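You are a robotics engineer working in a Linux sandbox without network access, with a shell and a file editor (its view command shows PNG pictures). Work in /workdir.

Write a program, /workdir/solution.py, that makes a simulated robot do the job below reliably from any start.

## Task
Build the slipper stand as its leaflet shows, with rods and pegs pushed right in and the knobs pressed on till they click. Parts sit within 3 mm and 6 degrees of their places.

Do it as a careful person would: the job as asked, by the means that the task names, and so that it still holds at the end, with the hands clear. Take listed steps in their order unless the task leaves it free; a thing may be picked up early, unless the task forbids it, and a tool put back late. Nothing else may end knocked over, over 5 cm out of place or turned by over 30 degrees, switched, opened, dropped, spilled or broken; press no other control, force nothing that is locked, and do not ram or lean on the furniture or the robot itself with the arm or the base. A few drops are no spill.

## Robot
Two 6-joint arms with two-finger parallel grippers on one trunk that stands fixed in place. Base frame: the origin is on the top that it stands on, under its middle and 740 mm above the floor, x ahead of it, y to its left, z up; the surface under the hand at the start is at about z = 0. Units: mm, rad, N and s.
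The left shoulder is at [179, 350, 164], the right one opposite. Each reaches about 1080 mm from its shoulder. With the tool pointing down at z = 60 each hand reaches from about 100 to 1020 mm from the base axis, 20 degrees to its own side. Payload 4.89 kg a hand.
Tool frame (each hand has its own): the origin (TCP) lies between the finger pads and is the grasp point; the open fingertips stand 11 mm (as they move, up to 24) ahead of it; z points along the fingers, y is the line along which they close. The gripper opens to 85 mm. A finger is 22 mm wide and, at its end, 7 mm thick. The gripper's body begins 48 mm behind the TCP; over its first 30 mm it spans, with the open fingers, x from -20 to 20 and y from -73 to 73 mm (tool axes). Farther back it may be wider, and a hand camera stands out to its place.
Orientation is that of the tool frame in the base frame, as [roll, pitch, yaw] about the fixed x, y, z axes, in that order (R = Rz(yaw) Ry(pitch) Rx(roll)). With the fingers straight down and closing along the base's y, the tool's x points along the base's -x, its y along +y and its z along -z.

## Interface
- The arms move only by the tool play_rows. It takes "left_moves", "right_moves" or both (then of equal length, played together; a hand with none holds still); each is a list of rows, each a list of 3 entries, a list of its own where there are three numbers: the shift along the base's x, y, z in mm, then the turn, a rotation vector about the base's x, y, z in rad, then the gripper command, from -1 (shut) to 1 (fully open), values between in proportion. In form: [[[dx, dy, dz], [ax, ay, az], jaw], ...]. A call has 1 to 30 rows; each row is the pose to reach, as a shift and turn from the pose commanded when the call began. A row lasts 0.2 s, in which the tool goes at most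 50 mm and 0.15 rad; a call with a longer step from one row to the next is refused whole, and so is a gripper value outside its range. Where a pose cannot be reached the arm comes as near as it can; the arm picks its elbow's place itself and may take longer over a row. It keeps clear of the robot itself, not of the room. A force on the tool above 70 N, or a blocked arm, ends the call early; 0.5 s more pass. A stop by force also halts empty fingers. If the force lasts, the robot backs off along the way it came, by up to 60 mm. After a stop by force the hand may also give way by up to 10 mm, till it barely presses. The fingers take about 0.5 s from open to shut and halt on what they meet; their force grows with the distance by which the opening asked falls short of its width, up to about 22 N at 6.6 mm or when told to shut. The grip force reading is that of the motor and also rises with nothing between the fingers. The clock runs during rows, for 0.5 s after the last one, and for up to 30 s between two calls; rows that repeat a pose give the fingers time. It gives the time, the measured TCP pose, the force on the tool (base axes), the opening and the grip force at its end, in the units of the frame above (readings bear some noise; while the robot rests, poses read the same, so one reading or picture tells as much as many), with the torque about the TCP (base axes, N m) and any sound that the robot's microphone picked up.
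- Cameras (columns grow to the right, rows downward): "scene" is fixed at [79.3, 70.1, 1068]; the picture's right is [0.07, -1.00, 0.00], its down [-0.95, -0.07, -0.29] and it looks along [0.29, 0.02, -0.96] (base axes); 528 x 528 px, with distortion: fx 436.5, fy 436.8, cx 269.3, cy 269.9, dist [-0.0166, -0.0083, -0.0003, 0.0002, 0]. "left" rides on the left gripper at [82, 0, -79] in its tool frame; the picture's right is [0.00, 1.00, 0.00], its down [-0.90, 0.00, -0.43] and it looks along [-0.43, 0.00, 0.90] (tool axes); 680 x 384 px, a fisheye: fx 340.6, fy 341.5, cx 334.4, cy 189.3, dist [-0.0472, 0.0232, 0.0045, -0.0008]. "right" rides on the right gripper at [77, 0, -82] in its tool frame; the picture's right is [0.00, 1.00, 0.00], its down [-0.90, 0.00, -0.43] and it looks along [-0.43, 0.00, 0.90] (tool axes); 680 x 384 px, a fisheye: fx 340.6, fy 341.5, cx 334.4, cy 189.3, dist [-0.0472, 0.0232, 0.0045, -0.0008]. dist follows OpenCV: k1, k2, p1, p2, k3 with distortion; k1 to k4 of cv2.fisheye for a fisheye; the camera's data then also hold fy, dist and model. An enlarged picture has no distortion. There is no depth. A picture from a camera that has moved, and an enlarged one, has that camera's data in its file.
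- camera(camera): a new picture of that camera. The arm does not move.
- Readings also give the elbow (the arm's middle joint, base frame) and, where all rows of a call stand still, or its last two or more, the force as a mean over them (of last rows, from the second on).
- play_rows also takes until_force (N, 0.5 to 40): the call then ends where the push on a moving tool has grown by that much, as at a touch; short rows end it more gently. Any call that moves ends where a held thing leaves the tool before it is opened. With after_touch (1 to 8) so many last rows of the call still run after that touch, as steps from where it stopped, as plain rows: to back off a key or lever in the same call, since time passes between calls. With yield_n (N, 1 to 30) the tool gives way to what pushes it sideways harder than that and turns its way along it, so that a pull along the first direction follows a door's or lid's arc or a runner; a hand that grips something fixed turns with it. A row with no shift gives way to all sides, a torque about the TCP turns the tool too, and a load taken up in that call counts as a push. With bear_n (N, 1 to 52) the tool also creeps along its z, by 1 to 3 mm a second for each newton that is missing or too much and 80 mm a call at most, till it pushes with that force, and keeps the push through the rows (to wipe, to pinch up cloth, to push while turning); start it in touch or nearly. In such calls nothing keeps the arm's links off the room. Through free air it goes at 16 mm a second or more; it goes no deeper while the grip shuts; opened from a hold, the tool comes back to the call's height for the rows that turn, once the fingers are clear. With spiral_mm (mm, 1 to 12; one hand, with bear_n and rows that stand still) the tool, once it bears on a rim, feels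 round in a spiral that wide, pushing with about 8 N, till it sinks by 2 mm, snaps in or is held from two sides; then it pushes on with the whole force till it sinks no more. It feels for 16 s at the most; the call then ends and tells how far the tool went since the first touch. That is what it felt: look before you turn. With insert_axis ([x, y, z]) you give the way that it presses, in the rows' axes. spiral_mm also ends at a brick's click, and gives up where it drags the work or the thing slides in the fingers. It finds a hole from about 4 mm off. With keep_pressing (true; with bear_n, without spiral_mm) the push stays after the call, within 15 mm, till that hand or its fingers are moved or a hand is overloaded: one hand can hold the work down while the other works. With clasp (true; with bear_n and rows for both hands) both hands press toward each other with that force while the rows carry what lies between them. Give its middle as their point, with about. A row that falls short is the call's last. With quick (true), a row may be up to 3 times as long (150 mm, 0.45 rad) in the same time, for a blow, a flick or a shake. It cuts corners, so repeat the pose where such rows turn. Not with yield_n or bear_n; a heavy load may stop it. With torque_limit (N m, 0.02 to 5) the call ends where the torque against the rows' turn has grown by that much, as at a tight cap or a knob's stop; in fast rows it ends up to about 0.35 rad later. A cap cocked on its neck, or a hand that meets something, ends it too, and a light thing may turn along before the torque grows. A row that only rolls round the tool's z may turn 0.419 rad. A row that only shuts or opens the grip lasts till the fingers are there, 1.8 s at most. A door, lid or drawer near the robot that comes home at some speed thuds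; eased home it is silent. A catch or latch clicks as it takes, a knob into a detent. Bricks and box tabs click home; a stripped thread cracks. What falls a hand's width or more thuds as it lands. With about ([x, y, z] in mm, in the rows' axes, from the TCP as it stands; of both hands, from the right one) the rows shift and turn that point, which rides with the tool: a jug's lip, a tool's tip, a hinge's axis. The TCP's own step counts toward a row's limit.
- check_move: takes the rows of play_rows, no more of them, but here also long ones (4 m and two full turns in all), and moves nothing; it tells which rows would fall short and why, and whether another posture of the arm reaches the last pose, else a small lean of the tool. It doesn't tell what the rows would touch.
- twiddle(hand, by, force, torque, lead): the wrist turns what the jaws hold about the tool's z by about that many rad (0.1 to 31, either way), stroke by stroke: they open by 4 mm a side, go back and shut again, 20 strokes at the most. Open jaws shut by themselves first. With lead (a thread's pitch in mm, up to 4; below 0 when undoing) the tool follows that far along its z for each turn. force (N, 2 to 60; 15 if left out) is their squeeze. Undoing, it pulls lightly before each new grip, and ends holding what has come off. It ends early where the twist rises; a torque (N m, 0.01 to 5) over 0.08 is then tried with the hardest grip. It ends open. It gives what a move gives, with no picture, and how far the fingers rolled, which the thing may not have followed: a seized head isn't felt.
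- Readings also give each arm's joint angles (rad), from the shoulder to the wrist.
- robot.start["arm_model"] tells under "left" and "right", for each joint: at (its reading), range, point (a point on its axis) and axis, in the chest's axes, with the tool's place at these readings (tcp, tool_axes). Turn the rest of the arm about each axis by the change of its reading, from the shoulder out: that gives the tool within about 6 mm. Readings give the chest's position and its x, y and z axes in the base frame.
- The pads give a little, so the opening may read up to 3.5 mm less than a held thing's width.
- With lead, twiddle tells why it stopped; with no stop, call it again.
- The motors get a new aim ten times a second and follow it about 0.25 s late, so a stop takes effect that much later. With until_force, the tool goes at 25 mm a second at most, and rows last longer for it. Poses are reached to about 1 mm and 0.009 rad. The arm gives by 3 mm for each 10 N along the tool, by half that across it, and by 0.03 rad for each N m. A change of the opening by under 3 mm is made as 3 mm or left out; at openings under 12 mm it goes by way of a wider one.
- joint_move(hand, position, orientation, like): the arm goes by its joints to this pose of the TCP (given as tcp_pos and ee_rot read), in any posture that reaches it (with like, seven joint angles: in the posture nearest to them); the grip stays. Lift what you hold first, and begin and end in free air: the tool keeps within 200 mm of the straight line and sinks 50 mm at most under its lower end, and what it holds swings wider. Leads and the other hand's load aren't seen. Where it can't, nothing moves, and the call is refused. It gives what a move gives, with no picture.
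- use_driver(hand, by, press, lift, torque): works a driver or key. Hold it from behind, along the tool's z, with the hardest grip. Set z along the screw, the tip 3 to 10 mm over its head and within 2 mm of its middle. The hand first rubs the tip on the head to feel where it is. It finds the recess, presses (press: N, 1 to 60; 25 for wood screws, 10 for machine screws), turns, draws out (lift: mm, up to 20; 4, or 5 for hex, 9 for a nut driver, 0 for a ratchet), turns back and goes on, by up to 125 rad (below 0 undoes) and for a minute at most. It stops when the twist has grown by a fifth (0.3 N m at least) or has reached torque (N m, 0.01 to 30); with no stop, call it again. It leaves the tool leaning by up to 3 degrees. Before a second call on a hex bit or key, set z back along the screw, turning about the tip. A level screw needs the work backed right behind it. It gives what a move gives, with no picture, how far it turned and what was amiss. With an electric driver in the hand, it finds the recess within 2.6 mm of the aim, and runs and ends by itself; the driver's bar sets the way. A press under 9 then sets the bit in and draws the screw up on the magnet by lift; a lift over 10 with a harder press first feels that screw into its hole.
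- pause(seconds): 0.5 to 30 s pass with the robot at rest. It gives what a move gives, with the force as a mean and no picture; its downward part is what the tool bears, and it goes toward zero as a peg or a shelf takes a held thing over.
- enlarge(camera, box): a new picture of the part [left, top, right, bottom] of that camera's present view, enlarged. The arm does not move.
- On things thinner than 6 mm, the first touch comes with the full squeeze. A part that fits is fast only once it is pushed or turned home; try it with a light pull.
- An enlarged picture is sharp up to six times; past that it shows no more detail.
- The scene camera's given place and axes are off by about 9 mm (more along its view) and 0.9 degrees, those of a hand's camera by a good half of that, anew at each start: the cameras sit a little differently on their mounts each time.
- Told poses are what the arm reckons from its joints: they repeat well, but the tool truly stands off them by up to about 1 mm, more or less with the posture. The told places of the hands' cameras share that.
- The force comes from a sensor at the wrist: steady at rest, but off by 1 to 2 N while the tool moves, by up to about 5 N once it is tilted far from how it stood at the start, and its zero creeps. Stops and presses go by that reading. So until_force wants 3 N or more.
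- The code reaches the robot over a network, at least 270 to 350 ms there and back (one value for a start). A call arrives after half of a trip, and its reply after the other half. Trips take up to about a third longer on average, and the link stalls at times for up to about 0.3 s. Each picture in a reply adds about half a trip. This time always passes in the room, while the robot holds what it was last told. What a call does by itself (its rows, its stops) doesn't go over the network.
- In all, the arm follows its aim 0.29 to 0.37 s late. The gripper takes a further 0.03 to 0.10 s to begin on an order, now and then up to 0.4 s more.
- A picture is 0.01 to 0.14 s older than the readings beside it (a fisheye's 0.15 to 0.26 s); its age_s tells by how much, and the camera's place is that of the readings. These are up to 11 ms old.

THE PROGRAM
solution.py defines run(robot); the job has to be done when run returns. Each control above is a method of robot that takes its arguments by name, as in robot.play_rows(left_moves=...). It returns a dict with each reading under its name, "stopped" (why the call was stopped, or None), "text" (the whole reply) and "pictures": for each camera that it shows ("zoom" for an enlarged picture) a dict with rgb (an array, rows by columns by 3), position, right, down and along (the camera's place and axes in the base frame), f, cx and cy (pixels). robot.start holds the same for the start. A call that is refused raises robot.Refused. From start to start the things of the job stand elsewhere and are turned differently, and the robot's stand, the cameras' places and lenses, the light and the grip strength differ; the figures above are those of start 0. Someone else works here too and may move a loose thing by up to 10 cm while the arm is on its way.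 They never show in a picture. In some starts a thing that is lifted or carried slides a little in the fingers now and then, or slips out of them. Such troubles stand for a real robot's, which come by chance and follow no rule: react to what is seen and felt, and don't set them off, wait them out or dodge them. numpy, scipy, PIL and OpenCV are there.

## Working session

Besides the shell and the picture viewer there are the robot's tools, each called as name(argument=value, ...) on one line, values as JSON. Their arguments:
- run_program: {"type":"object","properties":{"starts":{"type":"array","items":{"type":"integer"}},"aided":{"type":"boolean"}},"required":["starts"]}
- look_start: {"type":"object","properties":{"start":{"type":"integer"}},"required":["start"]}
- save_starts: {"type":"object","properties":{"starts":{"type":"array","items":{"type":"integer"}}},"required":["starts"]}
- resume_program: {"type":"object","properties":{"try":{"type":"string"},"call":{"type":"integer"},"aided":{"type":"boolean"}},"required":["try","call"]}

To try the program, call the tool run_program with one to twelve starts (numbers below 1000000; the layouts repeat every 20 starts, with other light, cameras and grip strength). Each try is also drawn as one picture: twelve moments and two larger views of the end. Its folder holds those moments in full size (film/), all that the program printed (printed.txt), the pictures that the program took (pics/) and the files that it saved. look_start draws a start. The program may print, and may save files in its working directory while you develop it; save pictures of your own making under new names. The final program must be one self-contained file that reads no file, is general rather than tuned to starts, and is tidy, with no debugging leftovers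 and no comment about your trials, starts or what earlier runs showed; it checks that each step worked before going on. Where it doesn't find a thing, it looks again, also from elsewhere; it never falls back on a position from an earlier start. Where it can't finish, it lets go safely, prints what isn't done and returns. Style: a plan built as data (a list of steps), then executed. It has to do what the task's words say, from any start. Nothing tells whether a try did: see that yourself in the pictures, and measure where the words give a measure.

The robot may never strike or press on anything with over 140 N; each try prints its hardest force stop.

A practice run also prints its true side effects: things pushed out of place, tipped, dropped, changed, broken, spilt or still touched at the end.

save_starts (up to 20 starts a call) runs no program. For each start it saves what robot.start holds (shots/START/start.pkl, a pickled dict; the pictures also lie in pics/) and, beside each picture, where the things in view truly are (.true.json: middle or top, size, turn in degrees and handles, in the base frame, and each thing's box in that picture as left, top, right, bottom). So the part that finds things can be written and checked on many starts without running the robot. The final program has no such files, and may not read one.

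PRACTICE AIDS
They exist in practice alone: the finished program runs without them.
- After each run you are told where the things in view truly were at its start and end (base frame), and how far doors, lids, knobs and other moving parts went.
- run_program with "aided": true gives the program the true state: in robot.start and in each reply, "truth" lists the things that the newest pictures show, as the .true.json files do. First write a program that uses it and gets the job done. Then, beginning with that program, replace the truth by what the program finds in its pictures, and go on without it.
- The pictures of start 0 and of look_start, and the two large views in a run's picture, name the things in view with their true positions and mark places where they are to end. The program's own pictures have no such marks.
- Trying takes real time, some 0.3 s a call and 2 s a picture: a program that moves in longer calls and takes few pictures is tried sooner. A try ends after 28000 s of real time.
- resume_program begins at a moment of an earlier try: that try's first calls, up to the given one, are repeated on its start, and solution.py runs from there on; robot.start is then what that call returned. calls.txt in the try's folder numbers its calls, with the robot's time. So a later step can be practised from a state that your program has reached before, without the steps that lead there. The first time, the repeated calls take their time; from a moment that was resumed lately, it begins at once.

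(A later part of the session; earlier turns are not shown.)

```bash
cd /workdir && grep -vE '^(pivot|basegrip|settle| *$)' runs/077_start16/printed.txt | cut -c1-400
```

```text
RES 120 120 -135 1 90 (51.9 51.9 42. turn -120 5 right hand would fall short: row 3, 4 (row 3: the arm would meet the robot's body; short by 69.0 mm and 0.0 rad; another posture o
RES 120 120 -135 1 -90 (51.9 51.9 42. turn 60 8 right hand would fall short: row 6, 7 (row 6: the arm would meet the robot's body; short by 67.0 mm and 0.0 rad; another posture o
RES 120 120 -135 -1 90 (188.1 188.1 4 turn -111 5 right hand would fall short: row 2, 3, 4, 5 (row 2: the arm would meet the other arm; short by 22.0 mm and 0.105 rad; another post
RES 120 120 -135 -1 -90 (188.1 188.1 4 turn 69 8 right hand would fall short: row 6, 7, 8 (row 6: the arm would meet the other arm; short by 58.0 mm and 0.0 rad; another posture o
RES 90 180 -175 1 90 (-5.9 171.6 42 turn -168 6 right hand would fall short: row 2, 3, 4, 5, 6 (row 2: the arm would meet the other arm; short by 9.0 mm and 0.035 rad; another po
RES 90 180 -175 1 -90 (-5.9 171.6 42 turn 12 6 right hand would fall short: row 3, 4, 5, 6 (row 3: the arm would meet the other arm; short by 88.0 mm and 0.454 rad; another post
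RES 90 180 -175 -1 90 (185.9 188.4 4 turn -151 6 right hand would fall short: row 3, 4, 5, 6 (row 3: the arm would meet the other arm; short by 3.0 mm and 0.017 rad; another postu
RES 90 180 -175 -1 -90 (185.9 188.4 4 turn 29 6 right hand would fall short: row 4, 5 (row 4: the arm would meet the other arm; short by 53.0 mm and 0.0 rad; another posture of t
RES 190 240 -135 1 90 (121.9 171.9 4 turn -116 5 right hand would fall short: row 2, 3, 4, 5 (row 2: the arm would meet the other arm; short by 39.0 mm and 0.14 rad; another postu
RES 190 240 -135 1 -90 (121.9 171.9 4 turn 64 8 right hand would fall short: row 5, 6, 7, 8 (row 5: the arm would meet the other arm; short by 12.0 mm and 0.122 rad; another post
RES 190 240 -135 -1 90 (258.1 308.1 4 turn -110 5 right hand would fall short: row 3, 4 (row 3: the arm would meet the other arm; short by 41.0 mm and 0.0 rad; another posture of t
RES 190 240 -135 -1 -90 (258.1 308.1 4 turn 70 8 right hand would fall short: row 6, 7 (row 6: the arm would meet the other arm; short by 41.0 mm and 0.0 rad; another posture of t
RES 150 240 -175 1 90 (54.1 231.6 42 turn -164 6 right hand would fall short: row 2, 3, 4, 5, 6 (row 2: the arm would meet the other arm; short by 22.0 mm and 0.105 rad; another p
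RES 150 240 -175 1 -90 (54.1 231.6 42 turn 16 6 right hand would fall short: row 2, 3, 4, 5, 6 (row 2: the arm would meet the other arm; short by 43.0 mm and 0.244 rad; another p
RES 150 240 -175 -1 90 (245.9 248.4 4 turn -148 6 right hand would fall short: row 3, 4, 5 (row 3: the arm would meet the other arm; short by 10.0 mm and 0.07 rad; another posture 
RES 150 240 -175 -1 -90 (245.9 248.4 4 turn 32 6 right hand would fall short: row 3, 4, 5 (row 3: the arm would meet the other arm; short by 19.0 mm and 0.157 rad; another posture
RES 150 40 -90 1 90 (150.0 -56.3 4 turn -55 4 every row is in reach
RES 150 40 -90 1 -90 (150.0 -56.3 4 turn 125 9 every row is in reach
RES 150 40 -90 -1 90 (150.0 136.3 4 turn -67 4 right hand would fall short: row 1, 2, 3 (row 1: the arm would meet the other arm; short by 4.0 mm and 0.0 rad; another posture of
RES 150 40 -90 -1 -90 (150.0 136.3 4 turn 113 9 right hand would fall short: row 6, 7 (row 6: the arm would meet the other arm; short by 3.0 mm and 0.052 rad; another posture of 
```

```bash
cd /workdir; ls; cat mk.sh final.sh; cat src/f_job.py
```

```text
__pycache__
build.sh
cal0.pkl
chk.py
dbg.py
dev.py
ed.py
ends.py
final.sh
final_042.py
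final_v10.py
g.sh
lib0.py
mk.sh
mont.py
pics
refit.py
runs
s.sh
shots
solution.py
src
src_v1
src_v10
src_v11
src_v2
src_v3
src_v4
src_v5
src_v6
src_v7
src_v8
src_v9
start0
t1.py
t10.py
t11.py
t12.py
t13.py
t14.py
t15.py
t16.py
t17.py
t2.py
t3.py
t4.py
t5.py
t6.py
t7.py
t8.py
t9.py
v.py
x1.py
x10.py
x11.py
x12.py
x13.py
x14.py
x15.py
x2.py
x3.py
x4.py
x5.py
x6.py
x7.py
x8.py
x9.py
x_survey.py
#!/bin/bash
# mk.sh first last tries [resume-run-folder]
cd /workdir
R=None; [ -n "$4" ] && R="'/workdir/runs/$4/state_$(($1-1)).pkl'"
echo "FIRST,LAST,TRIES,RESUME=$1,$2,$3,$R" > /tmp/cfg.py
./build.sh src/[f-z]_*.py dbg.py /tmp/cfg.py ${X:-x2.py}
#!/bin/bash
cd /workdir; cat src/[a-z]_*.py | grep -vE '^\s*log\(' > solution.py; python -m py_compile solution.py; python -m pyflakes solution.py 2>/dev/null; grep -nE '\blog\(|pp\(' solution.py | grep -v 'np\.log'; wc -l solution.py
# ---------------------------------------------------------------- the job

LEFT, RIGHT, DOWN = (-1, 0, 0), (1, 0, 0), (0, 0, -1)
SAFE_Z = 260.0
LOW_REACH = 235.0     # how near its own axis an arm holds the fingers straight down
HIGH_REACH = 690.0    # how far from it an arm holds the camera high over the table


def square(centre, half):
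    return np.array(centre, float) + [(i * half, j * half, 0) for i in (-1, 1) for j in (-1, 1)]


def border(pose, half_x, half_y):
    """Points round a level rectangle."""
    return apply(pose, Shape(10).rim(0, half_x, half_y, 0).points)


def box_of(shape, pose, margin=8.0):
    """Corners of a box round a thing."""
    low, high = shape.corners.min(0) - margin, shape.corners.max(0) + margin
    return apply(pose, list(itertools.product(*zip(low, high))))


def near(a, b, distance, turn):
    return norm((a - b)[:2, 3]) < distance and abs(wrap(heading(a) - heading(b))) < turn


def level(pose):
    """A part's pose without a pitch or a roll that is too slight to matter."""
    yaw, pitch, roll = Rotation.from_matrix(pose[:3, :3]).as_euler("ZYX", degrees=True)
    return frame(*pose[:3, 3], yaw, pitch * (abs(pitch) > 2), roll * (abs(roll) > 4))


@dataclass(frozen=True)
class Hold:
    """How a kind of part is gripped from above."""
    spots: tuple      # where along it, the best first
    tips: float       # height of the fingertips in its frame
    width: float
    opening: float
    yaws: tuple       # 180 has the camera on its +x side; at 90 the fingers take it by its ends
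    tilt: float = 0   # how far the hand leans toward its +x

    def frames(self, leans):
        """The tool's frames in the part's frame, the most upright first."""
        return [frame(x, pitch=self.tilt, roll=lean) @ tool(0, 0, self.tips + fingertip(self.width), yaw)
                for lean in leans for x in self.spots for yaw in self.yaws]


HOLDS = {
    "heel plate": Hold((0,), 9, 10, 40, (180,)),
    "side board": Hold((0,), 114, 26, 50, (180,)),
    "fallen board": Hold((59,), 1.5, 26, 44, (0,), 35),
    "rod": Hold((96,), -10.5, 19, 32, (180,)),
    "knob": Hold((-3,), -8.5, 22, 36, (0,)),
    "cross rail": Hold((0, 36, -36), 1, 44, 58, (180,)),
    "peg": Hold((6.5,), -9, 15, 27, (180,)),
    "sign": Hold((0,), 17, 4, 24, (180,))}
RELAY_HOLDS = {
    "fallen board": [Hold((64,), -4.5, 26, 44, (0, 180))],
    "rod": [Hold((20, -15, -48, -88), -6.5, 10, 24, (180, 0))],
    "knob": [Hold((0,), -9, 25, 40, (90, -90)), Hold((0,), -6, 22, 34, (0, 180))],
    "peg": [Hold((12, 27), -5.5, 15, 27, (180, 0)), Hold((-12, -27), -3.5, 8, 20, (180, 0))]}
LEANS = (0, 8, -8, 14, -14, 20, -20, 28, -28, 36, -36, 44, -44)


@dataclass(frozen=True, eq=False)
class Step:
    title: str
    action: Callable
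    kind: str = None
    side: str = "right"
    seat: np.ndarray = None    # where the part ends, in the stand's frame
    way: tuple = DOWN          # along which it goes in
    gates: tuple = ()          # how far it is from its seat where it enters an opening
    short: float = 0.0         # how far from its seat the fingers let go of it
    tip: tuple = (0, 0, 0)     # the point of the part that goes in first


class Job:
    def __init__(self, robot):
        self.robot = robot
        self.hands = {side: Hand(robot, side) for side in ("left", "right")}
        self.left, self.right = self.hands.values()
        self.cast, self.trays = {}, {}
        self.bay = self.stand = self.site = None
        self.obstacles, self.mounted, self.left_at, self.failed_grips = [], [], [], []

    # ------------------------------------------------------------ getting about

    def travel(self, hand, goal, height=SAFE_Z):
        """Up, across and down."""
        hand.settle()
        here = hand.goal
        z = max(height, min(here[2, 3], goal[2, 3]))
        hand.move(*[shifted(T, UP * (z - T[2, 3])) for T in (here, goal) if T[2, 3] < z - 1], goal)

    def park(self, hand):
        y = self.trays[hand.side][1, 3] if hand.side in self.trays else hand.sign * 380
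        goal = tool(380, hand.sign * max(abs(y), 330), 330)
        if hand.sign * (hand.goal[1, 3] - goal[1, 3]) < -30 or self.stand is None:
            self.travel(hand, goal, 330)

    def other(self, hand):
        return self.right if hand is self.left else self.left

    # ------------------------------------------------------------ finding things

    def snap(self, hand, points):
        view = hand.snap(points)
        view.blockers += [(KINDS[s.kind].shape, self.stand @ s.seat) for s in self.mounted]
        return view

    def overview(self, hand, x, y):
        over = (x, y)
        if self.bay is not None:
            over = np.clip(over, (220, self.trays["right"][1, 3]), (self.bay[0, 3] + 30, self.trays["left"][1, 3]))
        goal = vantage((*over, 0), 520, 0, 14, 13)
        self.travel(hand, hand.nearer(goal, max(0, norm(goal[:2, 3] - hand.axis) - HIGH_REACH)), 330)
        view = hand.snap(square((x, y, 0), 195))
        self.cast.setdefault(hand.side, colour_cast(view))
        return view

    def find_tray(self, hand):
        """Look for the tray on this hand's side, from several places if need be. Returns its pose and the view."""
        for x, y in ((350, 315), (270, 370), (430, 370), (350, 230)):
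            centre = np.array([x, 55 + y * hand.sign])
            view = self.overview(hand, *centre)
            score, pose = spot(KINDS["tray"], view, centre, 200, self.cast[hand.side])[0]
            if score > 0.4:
                return pose, view
        raise Trouble("a tray is not to be seen")

    def survey(self):
        for hand in self.hands.values():
            self.park(hand)
        for hand in self.hands.values():
            tray, view = self.find_tray(hand)
            self.trays[hand.side] = tray @ frame(yaw=180 * (tray[1, 0] > 0))
            self.obstacles.append(border(tray, 148, 125))
            self.obstacles += [border(T, 100, 22) for s, T in
                               spot(KINDS["cross rail"], view, tray[:2, 3], 200, self.cast[hand.side]) if s > 0.55]
            self.park(hand)
        left, right = self.trays.values()
        self.bay = frame(*(left[:2, 3] + right[:2, 3]) / 2, 0, (heading(left) + heading(right)) / 2)

    def find_base(self):
        """Look for the base between the trays, and then farther round."""
        for x, y in ((0, -60), (0, -170), (-130, -120), (130, -120), (0, 20)):
            centre = apply(self.bay, (x, y, 0))[:2]
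            score, pose = spot(KINDS["base"], self.overview(self.right, *centre), centre, 200, self.cast["right"])[0]
            if score > 0.5:
                return pose
        raise Trouble("the base is not to be seen")

    def calibrate(self, hand):
        """Learn where the hand's camera sits and how its arm errs, from views of the base."""
        sightings = []
        for yaw, dx, dy in ((-85, 80, 0), (-85, -60, 0), (0, 0, 0), (85, -60, 0), (85, 80, 0)):
            hand.move(vantage(self.stand[:3, 3] + (dx, dy, BASE_TOP), 300, yaw))
            view = hand.snap(box_of(BASE, self.stand, 16))
            _, rough = spot(KINDS["base"], view, self.stand[:2, 3], 40, self.cast[hand.side])[0]
            rough = rough @ frame(yaw=180 * round(wrap(heading(self.stand) - heading(rough)) / 180))
            guesses = [shifted(rough, unit(rough[:3, 3] - view.eye) * far) for far in (-7, 7)]
            pose, share = best_fit(BASE, guesses, [view], (2, 2, 4, 0.6, 0.6, 1))
            if share < 0.7:
                raise Trouble("the base is not to be seen")
            edges = Edges(view, BASE, pose, 3)
            sightings.append((view, edges, *edges.nearest(0.7)))

        def misses(p):
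            hand.mount_error, hand.lean_error = twist(p[:6]), np.r_[p[6:8], 0]
            base, out = frame(p[8], p[9], 0, p[10]), [p[6:8] * 200]
            for view, edges, offset, weight in sightings:
                expected = apply(view.pose @ inv(hand.camera_at(view.tcp)) @ base, edges.points)
                out.append(np.sqrt(weight) * (((expected - edges.world) * edges.across).sum(1) - offset))
            return np.concatenate(out)

        hand.shift_error = np.zeros(3)
        solution = least_squares(misses, np.r_[np.zeros(8), self.stand[:2, 3], heading(self.stand)],
                                 loss="soft_l1", f_scale=0.2, x_scale="jac")
        misses(solution.x)
        log("cal", hand.side, solution.x[:3], np.degrees(solution.x[3:8]), solution.x[8:], np.sqrt(np.mean(solution.fun ** 2)))
        return frame(*solution.x[8:10], 0, solution.x[10])

    def label_shows(self, hand, pose):
        """Whether the long side at -y of this pose bears the brass label."""
        hand.move(vantage(apply(pose, (0, -20, BASE_TOP)), 290, heading(pose) + 90, -15))
        view = hand.snap(box_of(BASE, pose))
        x, z = np.meshgrid(np.linspace(-28, 28, 29), np.linspace(8, 16, 5))
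        (a, b, _), (a_side, b_side, _) = (
            tint(view.sample(view.rgb, view.project(apply(pose, np.dstack([along, 0 * x - 75, z])))))
            for along in (x, x / 2 + 75))
        log("label", np.median(b - a) - np.median(b_side - a_side))
        return np.median(b - a) - np.median(b_side - a_side) > 0.22

    def sight_stand(self, hand, spread=3.0, view=None):
        """Look at the base and bring its pose up to date."""
        view = view or self.snap(hand, box_of(BASE, self.stand))
        pose, share = follow(BASE, self.stand, [view], (spread, spread, 0.3, 0.03, 0.03, spread / 2))
        if share < 0.6:
            raise Moved("the base is not where it was")
        self.stand = self.site = frame(*pose[:2, 3], 0, heading(pose))

    def find_stand(self, hand):
        """Find the stand again after it has been moved."""
        self.park(self.other(hand))
        view = self.overview(hand, *self.stand[:2, 3])
        found = spot(KINDS["base"], view, self.stand[:2, 3], 130, self.cast[hand.side])[:2]
        found = [T @ frame(yaw=180 * round(wrap(heading(self.stand) - heading(T)) / 180)) for _, T in found]
        pose, _ = best_fit(BASE, found + [self.stand], [view], (4, 4, 0.3, 0.03, 0.03, 3))
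        log("stand", pp(pose))
        self.stand = frame(*pose[:2, 3], 0, heading(pose))
        self.inspect(hand, [])

    # ------------------------------------------------------------ step 1: the base

    def base_place(self):
        """Between the trays; turned a little where the front rod would else set out too near the right arm's foot."""
        places = [self.bay @ frame(0, 15, 0, turn) for turn in range(0, 11, 2)]
        return max(places, key=lambda T: min(LOW_REACH, norm(apply(T, (316, -ROD_Y, 0))[:2] - self.right.axis)))

    def base_route(self, place):
        """Poses through which the base slides to its place: to the freest spot, round, and on."""
        things = np.vstack(self.obstacles + [border(self.bay @ frame(0, 225), 220, 100), border(frame(), 60, 60)])
        turn = wrap(heading(place) - heading(self.stand))

        def route(pivot):
            a, b = self.stand[:2, 3], place[:2, 3]
            return ([frame(*(a + k * (pivot - a)), 0, heading(self.stand)) for k in np.linspace(0.2, 1, 5)]
                    + [frame(*pivot, 0, heading(self.stand) + k * turn) for k in np.linspace(0, 1, 25)]
                    + [frame(*(pivot + k * (b - pivot)), 0, heading(place)) for k in np.linspace(0.2, 1, 5)])

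        def room(pivot):
            gaps = [norm((abs(apply(inv(T), things)[:, :2]) - (105, 75)).clip(0), axis=1).min() for T in route(pivot)]
            gaps = np.minimum(gaps, 25)
            return gaps[4:].min() + 0.1 * gaps.mean() - 0.01 * norm(pivot - place[:2, 3])

        pivot = max((apply(self.bay, (x, y, 0))[:2] for x in range(-40, 41, 10) for y in range(-120, 21, 10)), key=room)
        log("pivot", pivot, room(pivot), turn)
        rest = np.r_[pivot - place[:2, 3], 0]
        return ([frame(*pivot, 0, heading(self.stand) + k * turn) for k in np.linspace(0, 1, int(abs(turn) / 20) + 2)]
                + [shifted(place, k * rest) for k in np.linspace(1, 0, int(norm(rest) / 30) + 2)[1:]])

    def place_base(self, step):
        if self.bay is None:
            self.survey()
        self.stand = self.find_base()
        self.stand = self.calibrate(self.right)
        self.stand = self.stand @ frame(yaw=180 * (self.stand[1, 0] > 0))
        self.stand = self.stand @ frame(yaw=180 * (not self.label_shows(self.right, self.stand)))
        place = self.base_place()
        for _ in range(4):
            if near(self.stand, place, 12, 4):
                break
            self.slide_base(self.right, place)
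        if not near(self.stand, place, 30, 12):
            raise Trouble("the base is not in its place")
        if not self.label_shows(self.right, self.stand):
            raise Trouble("the label is not in front")
        self.park(self.right)
        self.travel(self.left, vantage(apply(self.stand, (0, 0, BASE_TOP)), 300, -85))
        seen = self.calibrate(self.left)
        self.left.shift_error = self.stand[:3, 3] - seen[:3, 3]

    def drag(self, hand, goal):
        """Move with something that rubs on the table and may catch now and then."""
        for _ in range(4):
            caught = hand.play(hand.line(hand.goal, goal, 12), until_force=25)
            hand.settle()
            if not caught:
                return
        raise Trouble("the base does not slide")

    def base_grip(self, hand, route):
        """A pinch on the wall between a slot and the base's end, and as much of the route as the arm then follows."""
        for count in range(len(route), 0, -1):
            poses, options = [self.stand] + route[:count], []
            for end, yaw in itertools.product((1, -1), (90, -90)):
                grip = tool(end * 96.3, 0, BASE_TOP - 5 + fingertip(17.5), yaw)
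                if hand.turns_through([T @ grip for T in poses], 30):
                    nearest = min(norm((T @ grip)[:2, 3]) for T in poses)
                    farthest_turn = max(abs(hand.wrist_turn(T @ grip)) for T in poses)
< truncated lines 362-767 >
...he far board")

    # ------------------------------------------------------------ pressing

    def prop(self, hand, point, way, run, force=4):
        """Bring the side of the shut fingers to a point of the stand, along `way`."""
        way = np.array(way, float)
        goal = self.stand @ tool(*point - 11 * way + UP * (fingertip(0) - 7), 180 * (way[0] < 0))
        start = shifted(goal, -run * self.stand[:3, :3] @ way)
        hand.opening = 0
        self.travel(hand, shifted(start, 25 * UP), 200)
        if hand.feel(-25 * UP, 5, 5):
            raise Trouble("something is in the fingers' way")
        hand.feel(goal[:3, 3] - hand.goal[:3, 3], force, 3)
        hand.aim_known = False
        log("prop", pp(inv(self.stand) @ hand.pose))

    def leave(self, hand, way):
        back = shifted(hand.goal, -10 * self.stand[:3, :3] @ way)
        hand.move(back, shifted(back, 70 * UP))

    def play_both(self, goals):
        reply = self.robot.play_rows(**{f"{hand.side}_moves": hand.rows([T] * 3) for hand, T in goals.items()})
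        for hand, T in goals.items():
            hand.read(reply)
            hand.aim = hand.told if reply["stopped"] else hand.to_told(T)

    def squeeze(self, end, force):
        """The right hand holds its fingers at `end` while the left closes in, until a snap or that force."""
        way = self.stand[:3, 0]
        idle = (self.right.force - self.left.force) @ way / 2
        for _ in range(14):
            back = np.clip(end + 11 - apply(inv(self.stand), self.right.pose[:3, 3])[0], -2, 2)
            self.play_both({self.left: shifted(self.left.goal, 1.2 * way),
                            self.right: shifted(self.right.goal, back * way)})
            push = (self.right.force - self.left.force) @ way / 2 - min(idle, 0)
            log("sq", round(back, 1), round(push, 1), round(apply(inv(self.stand), self.left.pose[:3, 3])[0], 1), self.left.snapped)
            if self.left.snapped or push > force:
                break
        self.play_both({hand: hand.pose for hand in self.hands.values()})
        return push

    # ------------------------------------------------------------ checking

    def inspect(self, hand, steps, limit=2.5):
        """Look at the stand. Returns those of the steps whose part is not in its seat, with how far it is off."""
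        self.park(self.other(hand))
        hand.opening = FULL_OPEN
        amiss = dict.fromkeys(steps, np.inf)
        for aside in (0, 35 * hand.sign, -20 * hand.sign):
            self.travel(hand, vantage(apply(self.stand, (0, 0, 70)), 330, heading(self.stand) + 90 - aside, -8), 260)
            view = self.snap(hand, apply(self.stand, list(itertools.product((-125, 125), (-80, 80), (0, 170)))))
            self.sight_stand(hand, 3, view)
            amiss = {step: min(off, self.offset(view, step, self.cast[hand.side])) for step, off in amiss.items()}
            amiss = {step: off for step, off in amiss.items() if off >= limit}
            if not amiss:
                break
        return amiss

    def offset(self, view, step, cast):
        """How far a part is from its seat."""
        seat, kind = self.stand @ step.seat, KINDS[step.kind]
        if kind.shape is SIGN:
            return self.sign_offset(view, cast)
        view = view.without(kind.shape, seat)
        spread = (0.5, 0.5, 1, 0.3, 2, 0.3) if kind.shape is BOARD else (3, 1, 1, 0.3, 0.5, 0.5)
        pose, share = follow(kind.shape, seat, [view], spread)
        there = share > 0.38 and coloured(kind, view, pose, cast)
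        there = there and not (kind.shape is PLATE and recess_shows(view, seat, cast))
        middle = kind.shape.corners.mean(0)
        log("is", step.title, pp(inv(seat) @ pose), round(share, 2), there)
        return norm(apply(pose, middle) - apply(seat, middle)) if there else np.inf

    def sign_offset(self, view, cast):
        """How far the sign's worst corner is from where the rail's slot has it."""
        rail = self.stand @ frame(z=RAIL_Z)
        rail, _ = follow(RAIL, rail, [view.without(RAIL, rail)], (2, 1, 0.5, 0.1, 0.1, 0.5))
        seat = rail @ frame(z=SIGN_Z - RAIL_Z)
        view = view.without(SIGN, seat)
        pose, share = follow(SIGN, seat, [view], (1, 0.5, 0.3, 0.3, 2, 0.3))
        there = share > 0.65 and coloured(KINDS["sign"], view, pose, cast)
        log("is sign", pp(inv(seat) @ pose), round(share, 2), there)
        return norm(apply(pose, SIGN.corners) - apply(seat, SIGN.corners), axis=1).max() if there else np.inf

    # ------------------------------------------------------------ the steps

    def bring(self, step):
        """Have the step's part in the hand, before its first opening."""
        hand = self.hands[step.side]
        if hand.load is None:
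            self.park(self.other(hand))
            self.fetch(hand, KINDS[step.kind])
        self.site = self.stand
        self.travel(hand, self.before(hand, step, step.gates[0] + 30), 230)
        hand.rest()
        hand.idle = hand.force
        return hand

    def release(self, hand, step):
        hand.load, self.left_at = None, []
        hand.set_opening(HOLDS[step.kind].opening)
        hand.move(shifted(hand.goal, 60 * UP))
        if step not in self.mounted:
            self.mounted.append(step)

    def confirm(self, hand, step, limit=6.0):
        """Check the step's part. If it has come to lie beside its seat, it is to be fetched from there."""
        off = self.inspect(hand, [step], limit).get(step)
        if off is None:
            return
        if step.way[2] or off > 20:
            stray = self.find(hand, KINDS[step.kind], self.stand[:2, 3])
            if stray is not None and abs(apply(inv(self.bay), stray[:3, 3])[0]) < 180 and (
                    norm((stray - self.stand @ step.seat)[:3, 3]) > 3):
                self.mounted.remove(step)
                self.left_at = [stray[:2, 3]]
        raise Trouble(f"the {step.kind} is not in its seat")

    def lower(self, step):
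        """A part that goes in from above."""
        if step not in self.mounted:
            hand = self.bring(step)
            self.enter(hand, step, 0)
            self.release(hand, step)
        self.confirm(self.hands[step.side], step)

    def slot_in(self, step):
        """The sign. An end that is left standing on the slot's rim is swept in by fingers that pass just over it."""
        hand = self.hands[step.side]
        if step not in self.mounted:
            self.bring(step)
            self.enter(hand, step, 0)
            self.release(hand, step)
        if self.inspect(hand, [step], 3):
            for way in (LEFT, RIGHT):
                self.prop(hand, apply(step.seat, (-41 * way[0], 0, 42)), way, 14, 3)
                self.leave(hand, way)
            self.confirm(hand, step, 3)

    def push_in(self, hand, step, force):
        """Push a rod or a peg the rest of the way with the shut fingers."""
        end = KINDS[step.kind].shape.corners[:, 0].max() + 1.5
        self.prop(hand, apply(step.seat, (end, 0, 0)), step.way, 28, force)
        self.leave(hand, step.way)

    def thread(self, step):
        """A rod, held by its head, goes through both boards while the other hand's camera watches."""
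        hand = self.hands[step.side]
        if step not in self.mounted:
            self.bring(step)
            self.enter(hand, step, step.gates[0] - 20)
            self.cross(hand, step)
            self.release(hand, step)
            self.park(self.other(hand))
        self.push_in(hand, step, 4)
        self.confirm(hand, step)

    def lock(self, step):
        """A peg goes in while the other hand backs the frame, at the rail's far end or at the peg that is there."""
        hand, back = self.hands[step.side], np.negative(step.way)
        pegged = any(s.kind == "peg" and s is not step for s in self.mounted)
        end, z = (PEG_END, PEG_Z) if pegged else (100, RAIL_Z + 10)
        if step not in self.mounted:
            self.bring(step)
        self.prop(self.other(hand), np.array([end * step.way[0], 0, z]), back, 16)
        if step not in self.mounted:
            self.enter(hand, step, step.short)
            self.release(hand, step)
        self.push_in(hand, step, 10)
        self.leave(self.other(hand), back)
        self.confirm(hand, step)

    def press_on(self, step):
        """A knob: the right hand backs the rod's head while the left presses the knob on till it snaps."""
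        head = np.array([ROD_END, step.seat[1, 3], ROD_Z])
        if step not in self.mounted:
            hand = self.bring(step)
            hand.snapped = False
            self.prop(self.right, head, LEFT, 14)
            self.enter(hand, step, 4)
            self.squeeze(ROD_END, 22)
            self.release(hand, step)
        elif not self.left.snapped:
            self.prop(self.right, head, LEFT, 14)
        if not self.left.snapped:
            self.prop(self.left, apply(step.seat, (-14.5, 0, 0)), RIGHT, 14)
            self.squeeze(ROD_END, 40)
            self.leave(self.left, RIGHT)
        self.leave(self.right, LEFT)
        if not self.left.snapped:
            raise Trouble("the knob did not snap on")
        self.confirm(self.left, step, 8)

    def straighten(self, step):
        """Stand the side boards upright by pinching each tenon where it belongs."""
        hand, boards = self.hands[step.side], [s for s in self.mounted if s.kind == "side board"]
        self.inspect(hand, [])
        for board in boards:
            grip = self.stand @ board.seat @ tool(0, 0, 124 + fingertip(12), 90)
            hand.opening = 44
            self.travel(hand, shifted(grip, 35 * UP), 230)
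            if hand.feel(-35 * UP, 5, 5):
                raise Trouble("something is in the fingers' way")
            hand.set_opening(0)
            hand.set_opening(30)
            hand.move(shifted(hand.goal, 45 * UP))
        if self.inspect(hand, boards, 1.8):
            raise Trouble("a side board leans")

    def push_pegs(self, step):
        """Both hands push the pegs right in, which also stands the frame upright."""
        self.left.snapped = False
        for hand, way in ((self.right, LEFT), (self.left, RIGHT)):
            self.prop(hand, np.array([-way[0] * PEG_END, 0, PEG_Z]), way, 12)
        push = self.squeeze(PEG_END, 7)
        self.leave(self.left, RIGHT)
        self.leave(self.right, LEFT)
        if push < 5 or self.inspect(self.right, [s for s in self.mounted if s.kind == "peg"]):
            raise Trouble("a peg is not right in")

    def review(self, step):
        """Measure every part. A frame that leans is stood up again."""
        if self.inspect(self.right, self.mounted, 2.0):
            self.push_pegs(step)
            amiss = self.inspect(self.right, self.mounted, 3.0)
            if amiss:
                raise Trouble("not in its seat: " + ", ".join(s.title for s in amiss))
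        self.park(self.right)

    # ------------------------------------------------------------ when a step fails

    def clear(self, step):
        """Get both hands clear of the work. A part that is still held stays in the hand."""
        for hand in self.hands.values():
            hand.rest()
            if hand.load is not None and not hand.holds:
                hand.load = None
                self.left_at = [hand.pose[:2, 3]]
        hand = self.hands[step.side]
        if hand.load is not None and norm((hand.pose @ hand.load - self.stand @ step.seat)[:3, 3]) < step.gates[0] + 25:
            self.withdraw(hand, step, step.gates[0] + 30)
        for hand in self.hands.values():
            if hand.pose[2, 3] < 180:
                if hand.load is None:
                    hand.set_opening(min(FULL_OPEN, hand.width + 8))
                hand.feel(-50 * hand.goal[:3, 2], 15, 6)
                hand.feel(UP * (230 - hand.pose[2, 3]), 15, 6)

    def recover(self, step, trouble, keep):
        """After a failure: hands clear, a held part kept for another try or else put back, the stand found again."""
        self.clear(step)
        for hand in self.hands.values():
            if hand.load is None:
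                self.park(hand)
        hand = self.hands[step.side]
        if hand.load is not None and not (keep and hand.hold is HOLDS[step.kind]):
            self.put_down(hand, hand.taken_at)
        if step is not PLAN[0] and (isinstance(trouble, Moved) or not keep):
            watcher = hand if hand.load is None else self.other(hand)
            self.find_stand(watcher)
            self.park(watcher)

    def let_go(self):
        """Lower what is still held until it rests, open the fingers and rise."""
        for hand in self.hands.values():
            if hand.load is not None:
                hand.feel(-hand.pose[2, 3] * UP, 4, 4)
                hand.set_opening(min(FULL_OPEN, hand.width + 15))
                hand.feel(80 * UP, 15, 6)

    def perform(self, step):
        """Do a step, in a few attempts if need be. Returns whether it was done."""
        for keep in (True, False) * 3:
            log("=== step", PLAN.index(step), step.title)
            try:
                step.action(self, step)
                return True
            except (Trouble, self.robot.Refused) as trouble:
                print(f"{step.title}: {trouble}")
                log("TROUBLE", trouble)
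                try:
                    self.recover(step, trouble, keep)
                except (Trouble, self.robot.Refused) as further:
                    print(f"{step.title}: {further}")
                    log("TROUBLE in recovery", further)
        return False


PLAN = [
    Step("base, label to the front", Job.place_base),
    Step("heel plate", Job.lower, "heel plate", "left", frame(z=RECESS_FLOOR), gates=(6,)),
    Step("right side board", Job.lower, "side board", "left", frame(BOARD_X, 0, BASE_TOP), DOWN, (16,), 0, (0, 0, -16)),
    Step("left side board", Job.lower, "side board", "left", frame(-BOARD_X, 0, BASE_TOP), DOWN, (16,), 0, (0, 0, -16)),
    Step("back rod", Job.thread, "rod", "right", frame(2, ROD_Y, ROD_Z), LEFT, (188, 26), 10, (-103, 0, 0)),
    Step("front rod", Job.thread, "rod", "right", frame(2, -ROD_Y, ROD_Z), LEFT, (188, 26), 10, (-103, 0, 0)),
    Step("back knob", Job.press_on, "knob", "left", frame(-99.5, ROD_Y, KNOB_Z), RIGHT, (16,), 0, (12.5, 0, 0)),
    Step("front knob", Job.press_on, "knob", "left", frame(-99.5, -ROD_Y, KNOB_Z), RIGHT, (16,), 0, (12.5, 0, 0)),
    Step("side boards upright", Job.straighten),
    Step("cross rail", Job.lower, "cross rail", "right", frame(z=RAIL_Z), gates=(33,)),
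    Step("right peg", Job.lock, "peg", "right", frame(90, 0, PEG_Z), LEFT, (27,), 16.5, (-30, 0, 0)),
    Step("left peg", Job.lock, "peg", "left", frame(-90, 0, PEG_Z, 180), RIGHT, (27,), 16.5, (-30, 0, 0)),
    Step("pegs right in", Job.push_pegs),
    Step("sign", Job.slot_in, "sign", "right", frame(z=SIGN_Z), gates=(9,)),
    Step("last check", Job.review),
]
```

```bash
cd /workdir; cat src/e_hand.py src/g_run.py; cat x15.py; cat ed.py
```

```text
# ---------------------------------------------------------------- the hands

FINGERS_DOWN = np.diag([-1.0, 1.0, -1.0, 1.0])
CAMERA_AT = np.array([77.0, 0.0, -81.0])
CAMERA_PITCH = 25.5
FULL_OPEN = 85.0
WRIST_RANGE = 175.0


class Trouble(Exception):
    """Something did not go as planned."""


class Moved(Trouble):
    """The stand is no longer where it was."""


def tool(x=0.0, y=0.0, z=0.0, yaw=0.0, tilt=0.0, roll=0.0):
    """A tool frame with the fingers down and the camera looking toward `yaw`."""
    return frame(x, y, z, yaw, tilt, roll) @ FINGERS_DOWN


def tool_yaw(T):
    return heading(frame(yaw=-90) @ T[:, [1, 0, 2, 3]])


def fingertip(width):
    """How far the fingertips stand ahead of the TCP at this opening."""
    return 57.15 * np.sqrt(1 - (width / 114.3 - 0.087) ** 2) - 33.3


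def gripper_shape(width):
    shape, tip = Shape().solid((-40, -75, -200), (22, 75, -46)), fingertip(width)
    for side in (-1, 1):
        inner, outer = sorted([side * (width / 2 - 0.5), side * (width / 2 + 15)])
        shape.solid((-12, inner, -48), (12, outer, tip + 1.5))
        inner, outer = sorted([side * max(width / 2 - 8, 4), side * 75])
        shape.solid((-20, inner, -48), (20, outer, tip - 36))
    return shape


HULL = np.array([point for x, y, z in (((-20, 20), (-73, -25, 25, 73), (-48, -78)),
                                       ((-40, 40), (-45, 0, 45), (-90, -150)),
                                       ((60, 100), (-25, 25), (-55, -100))) for point in itertools.product(x, y, z)])


class Hand:
    """One arm. Its frames are in the world: what the arm tells, with its calibrated errors removed."""

    def __init__(self, robot, side):
        self.robot, self.side = robot, side
        self.sign = 1 if side == "left" else -1
        self.axis = np.array(robot.start["arm_model"][side]["point"][0][:2])
        self.mount_error, self.shift_error, self.lean_error = np.eye(4), np.zeros(3), np.zeros(3)
        self.snapped = False
        self.read(robot.start)
        self.aim, self.aim_known, self.opening = self.told, True, FULL_OPEN
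        self.lens = View(robot.start["pictures"][side])
        self.mount = inv(self.told) @ self.lens.pose
        self.load = self.hold = self.taken_at = None
        self.idle = self.force

    def read(self, reply):
        def own(name):
            return np.array(reply[f"{self.side}_{name}"], float)
        self.told = frame(*own("tcp_pos"), *np.degrees(own("ee_rot")[::-1]))
        self.force, self.torque = own("contact_force"), own("ft_torque")
        self.width, self.joints = float(own("gripper_width")), own("joint angles")
        self.snapped |= any("snap" in line for line in reply.get("text", "").splitlines() if "heard" in line)

    def to_world(self, told):
        T = shifted(told, self.shift_error)
        T[:3, :3] = Rotation.from_rotvec(self.lean_error).as_matrix() @ T[:3, :3]
        return T

    def to_told(self, world):
        T = shifted(world, -self.shift_error)
        T[:3, :3] = Rotation.from_rotvec(-self.lean_error).as_matrix() @ T[:3, :3]
        return T

    @property
    def pose(self):
        return self.to_world(self.told)

    @property
    def goal(self):
        return self.to_world(self.aim)

    @property
    def holds(self):
        """Whether the fingers are as far apart as the part that they took is wide."""
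        return abs(self.width - self.hold.width) < 3

    def wrist_turn(self, pose):
        """Where the last joint stands at this pose, in degrees, counted the way that yaw is."""
        x, y = pose[:2, 3] - 142 * pose[:2, 2] - self.axis
        pan = np.arctan2(y, x) + self.sign * np.arcsin(min(1.0, 133 / np.hypot(x, y)))
        return wrap(tool_yaw(pose) - np.degrees(pan))

    def turns_through(self, poses, margin):
        """Whether the wrist follows these frames, one after the other, by small turns and well within its range."""
        turns = np.array([self.wrist_turn(T) for T in poses])
        return abs(np.diff(turns)).max() < 90 and abs(turns).max() < WRIST_RANGE - margin

    def line(self, start, end, step=45.0):
        """Frames along a straight move that turns the way in which the wrist has room."""
        turn = wrap(tool_yaw(end) - tool_yaw(start))
        if abs(self.wrist_turn(end)) < WRIST_RANGE:
            turn += 360 * round((self.wrist_turn(end) - self.wrist_turn(start) - turn) / 360)
        rest = Rotation.from_matrix((inv(start) @ frame(yaw=-turn) @ end)[:3, :3]).as_rotvec()
        shift = end[:3, 3] - start[:3, 3]
        count = int(max(1, np.ceil(norm(shift) / step), np.ceil((abs(np.radians(turn)) + norm(rest)) / 0.14)))
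        path = []
        for k in np.arange(1, count + 1) / count:
            T = frame(yaw=k * turn) @ start @ twist(np.r_[0, 0, 0, k * rest])
            T[:3, 3] = start[:3, 3] + k * shift
            path.append(T)
        return path

    def rows(self, path):
        """The frames as rows. Past half a turn the rotation vectors run on, so the wrist keeps its direction."""
        jaw = float(np.clip(2 * self.opening / FULL_OPEN - 1, -1, 1))
        rows, turn = [], np.zeros(3)
        for T in map(self.to_told, path):
            least = Rotation.from_matrix(T[:3, :3] @ self.aim[:3, :3].T).as_rotvec()
            turn = min(least, least - 2 * np.pi * unit(least), key=lambda v: norm(v - turn))
            rows.append([(T[:3, 3] - self.aim[:3, 3]).tolist(), turn.tolist(), jaw])
        return rows

    def play(self, path, **options):
        """Run along the frames. Returns why the hand stopped short, or None."""
        for first in range(0, len(path), 20):
            part, start = path[first:first + 20], self.aim
            reply = self.robot.play_rows(**{f"{self.side}_moves": self.rows(part)}, **options)
            self.read(reply)
            self.aim = self.to_told(part[-1])
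            short = reply["stopped"] or ("out of reach" if "out of reach" in reply["text"] else None)
            self.aim_known &= not short and "bear_n" not in options
            if short and "until_force" in options:
                way = unit(self.aim[:3, 3] - start[:3, 3])
                self.aim = shifted(self.aim, way * (way @ (self.told[:3, 3] - self.aim[:3, 3])))
            elif short or "bear_n" in options:
                self.aim = self.told
            if short:
                return short
        return None

    def settle(self):
        """After a stop the commanded pose is in doubt. A move by the joints, on the spot, sets it anew."""
        if not self.aim_known or norm((self.told - self.aim)[:3, 3]) > 2:
            log("settle", self.aim_known, (self.told - self.aim)[:3, 3])
            self.aim, self.aim_known = self.told, True
            self.read(self.robot.joint_move(
                hand=self.side, position=self.aim[:3, 3].tolist(), like=self.joints.tolist(),
                orientation=Rotation.from_matrix(self.aim[:3, :3]).as_euler("xyz").tolist()))

    def move(self, *goals, step=45.0, **options):
        """Go by straight lines on which nothing is expected to be in the way."""
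        path = [self.goal]
        for goal in goals:
            path += self.line(path[-1], goal, step)
        short = self.play(path[1:], **options)
        if short:
            raise Trouble(f"the {self.side} hand was stopped: {short}")

    def feel(self, shift, force, step=3.0):
        """Move by `shift` until the push has grown by `force`. Returns whether it met something."""
        return bool(self.play(self.line(self.goal, shifted(self.goal, shift), step), until_force=force))

    def turn_to(self, goal, point, axis):
        """Take up a frame exactly. The arm ignores small turns, so it first rolls a little about an axis."""
        about = frame(*apply(goal, point))
        self.move(about @ twist(np.r_[0, 0, 0, 0.026 * axis]) @ inv(about) @ goal, goal)

    def placing(self, pose, rolls):
        """The tool's frame that has the held part at this pose; a part that rolls, with the fingers upright."""
        down = inv(self.load)[:3, 2]
        return pose @ frame(roll=-np.degrees(np.arctan2(down[1], -down[2])) * rolls) @ inv(self.load)

    def nearer(self, goal, by):
        """A frame moved toward the arm's own axis."""
        return shifted(goal, np.r_[by * unit(self.axis - goal[:2, 3]), 0])

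    def home_in(self, goal, point):
        """Without turning, bring a point of the tool's frame to where the goal would have it."""
        return self.feel(apply(goal, point) - apply(self.pose, point), 5, 5)

    def set_opening(self, opening):
        self.opening = opening
        self.play([self.goal] * 3)

    def rest(self, seconds=0.5):
        self.read(self.robot.pause(seconds=seconds))

    def reaches(self, *goals):
        path = [self.goal]
        for goal in goals:
            path += self.line(path[-1], goal, 400)[::-4][::-1]
        return "every row is in reach" in self.robot.check_move(**{f"{self.side}_moves": self.rows(path[1:])})["text"]

    def camera_at(self, told):
        return self.to_world(told) @ self.mount @ self.mount_error

    def snap(self, points):
        """An enlarged picture of the part of the camera's view that holds these points."""
        self.lens.pose = self.camera_at(self.told)
        uv, size = self.lens.project(points), np.array(self.lens.rgb.shape[1::-1])
        low, high = (uv.min(0) - 8).clip(0, size - 40), (uv.max(0) + 8).clip(40, size)
        box = [int(v) for v in np.r_[low, np.maximum(high, low + 40)]]
        view = View(self.robot.enlarge(camera=self.side, box=box)["pictures"]["zoom"])
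        self.told = view.tcp = view.pose @ inv(self.mount)
        view.pose = self.camera_at(self.told)
        view.blockers.append((gripper_shape(self.width), self.pose))
        return view


def vantage(target, distance, yaw, tilt=0.0, above=10.0):
    """The tool frame from which the camera sees a point `above` degrees above its axis."""
    T = tool(yaw=yaw, tilt=tilt)
    angle = np.radians(CAMERA_PITCH - above)
    sight = CAMERA_AT + distance * np.array([-np.sin(angle), 0, np.cos(angle)])
    return shifted(T, np.array(target, float) - T[:3, :3] @ sight)




def run(robot):
    job = Job(robot)
    for number, step in enumerate(PLAN):
        if not job.perform(step):
            job.let_go()
            print("Not done: " + "; ".join(left.title for left in PLAN[number:]))
            return
    print("The slipper stand is built.")
def run(robot):
    job=Job(robot); job.survey(); h=job.right
    job.overview(h,280,60)
    h.move(vantage((300,60,24),300,0))
    for x,y,a in ((120,120,-135),(90,180,-175),(190,240,-135),(150,240,-175),(150,40,-90)):
        job.stand=frame(x,y,0,a)
        r=job.base_route(job.base_place())
        for end, yaw in itertools.product((1, -1), (90, -90)):
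            grip = tool(end * 96.3, 0, BASE_TOP - 5 + fingertip(17.5), yaw)
            path=[h.goal]
            for g in (shifted(job.stand@grip,130*UP),shifted(job.stand@grip,60*UP),job.stand@grip,r[0]@grip):
                path += h.line(path[-1], g, 400)[::-4][::-1]
            t=robot.check_move(right_moves=h.rows(path[1:]))['text']
            print('RES',x,y,a,end,yaw,pp(job.stand@grip)[:14],'turn %.0f'%h.wrist_turn(job.stand@grip),len(path)-1,t[:130])
    print(' '*2600)
def edit(path,*pairs):
    s=open(path).read()
    for old,new in zip(pairs[::2],pairs[1::2]):
        assert s.count(old)>=1,(path,old[:80])
        s=s.replace(old,new,1)
    open(path,'w').write(s)
def between(path,a,b,new):
    s=open(path).read(); i=s.index(a); j=s.index(b,i); open(path,'w').write(s[:i]+new+s[j:])
J='/workdir/src/f_job.py'; H='/workdir/src/e_hand.py'; P='/workdir/src/d_parts.py'; C='/workdir/src/c_fit.py'
```

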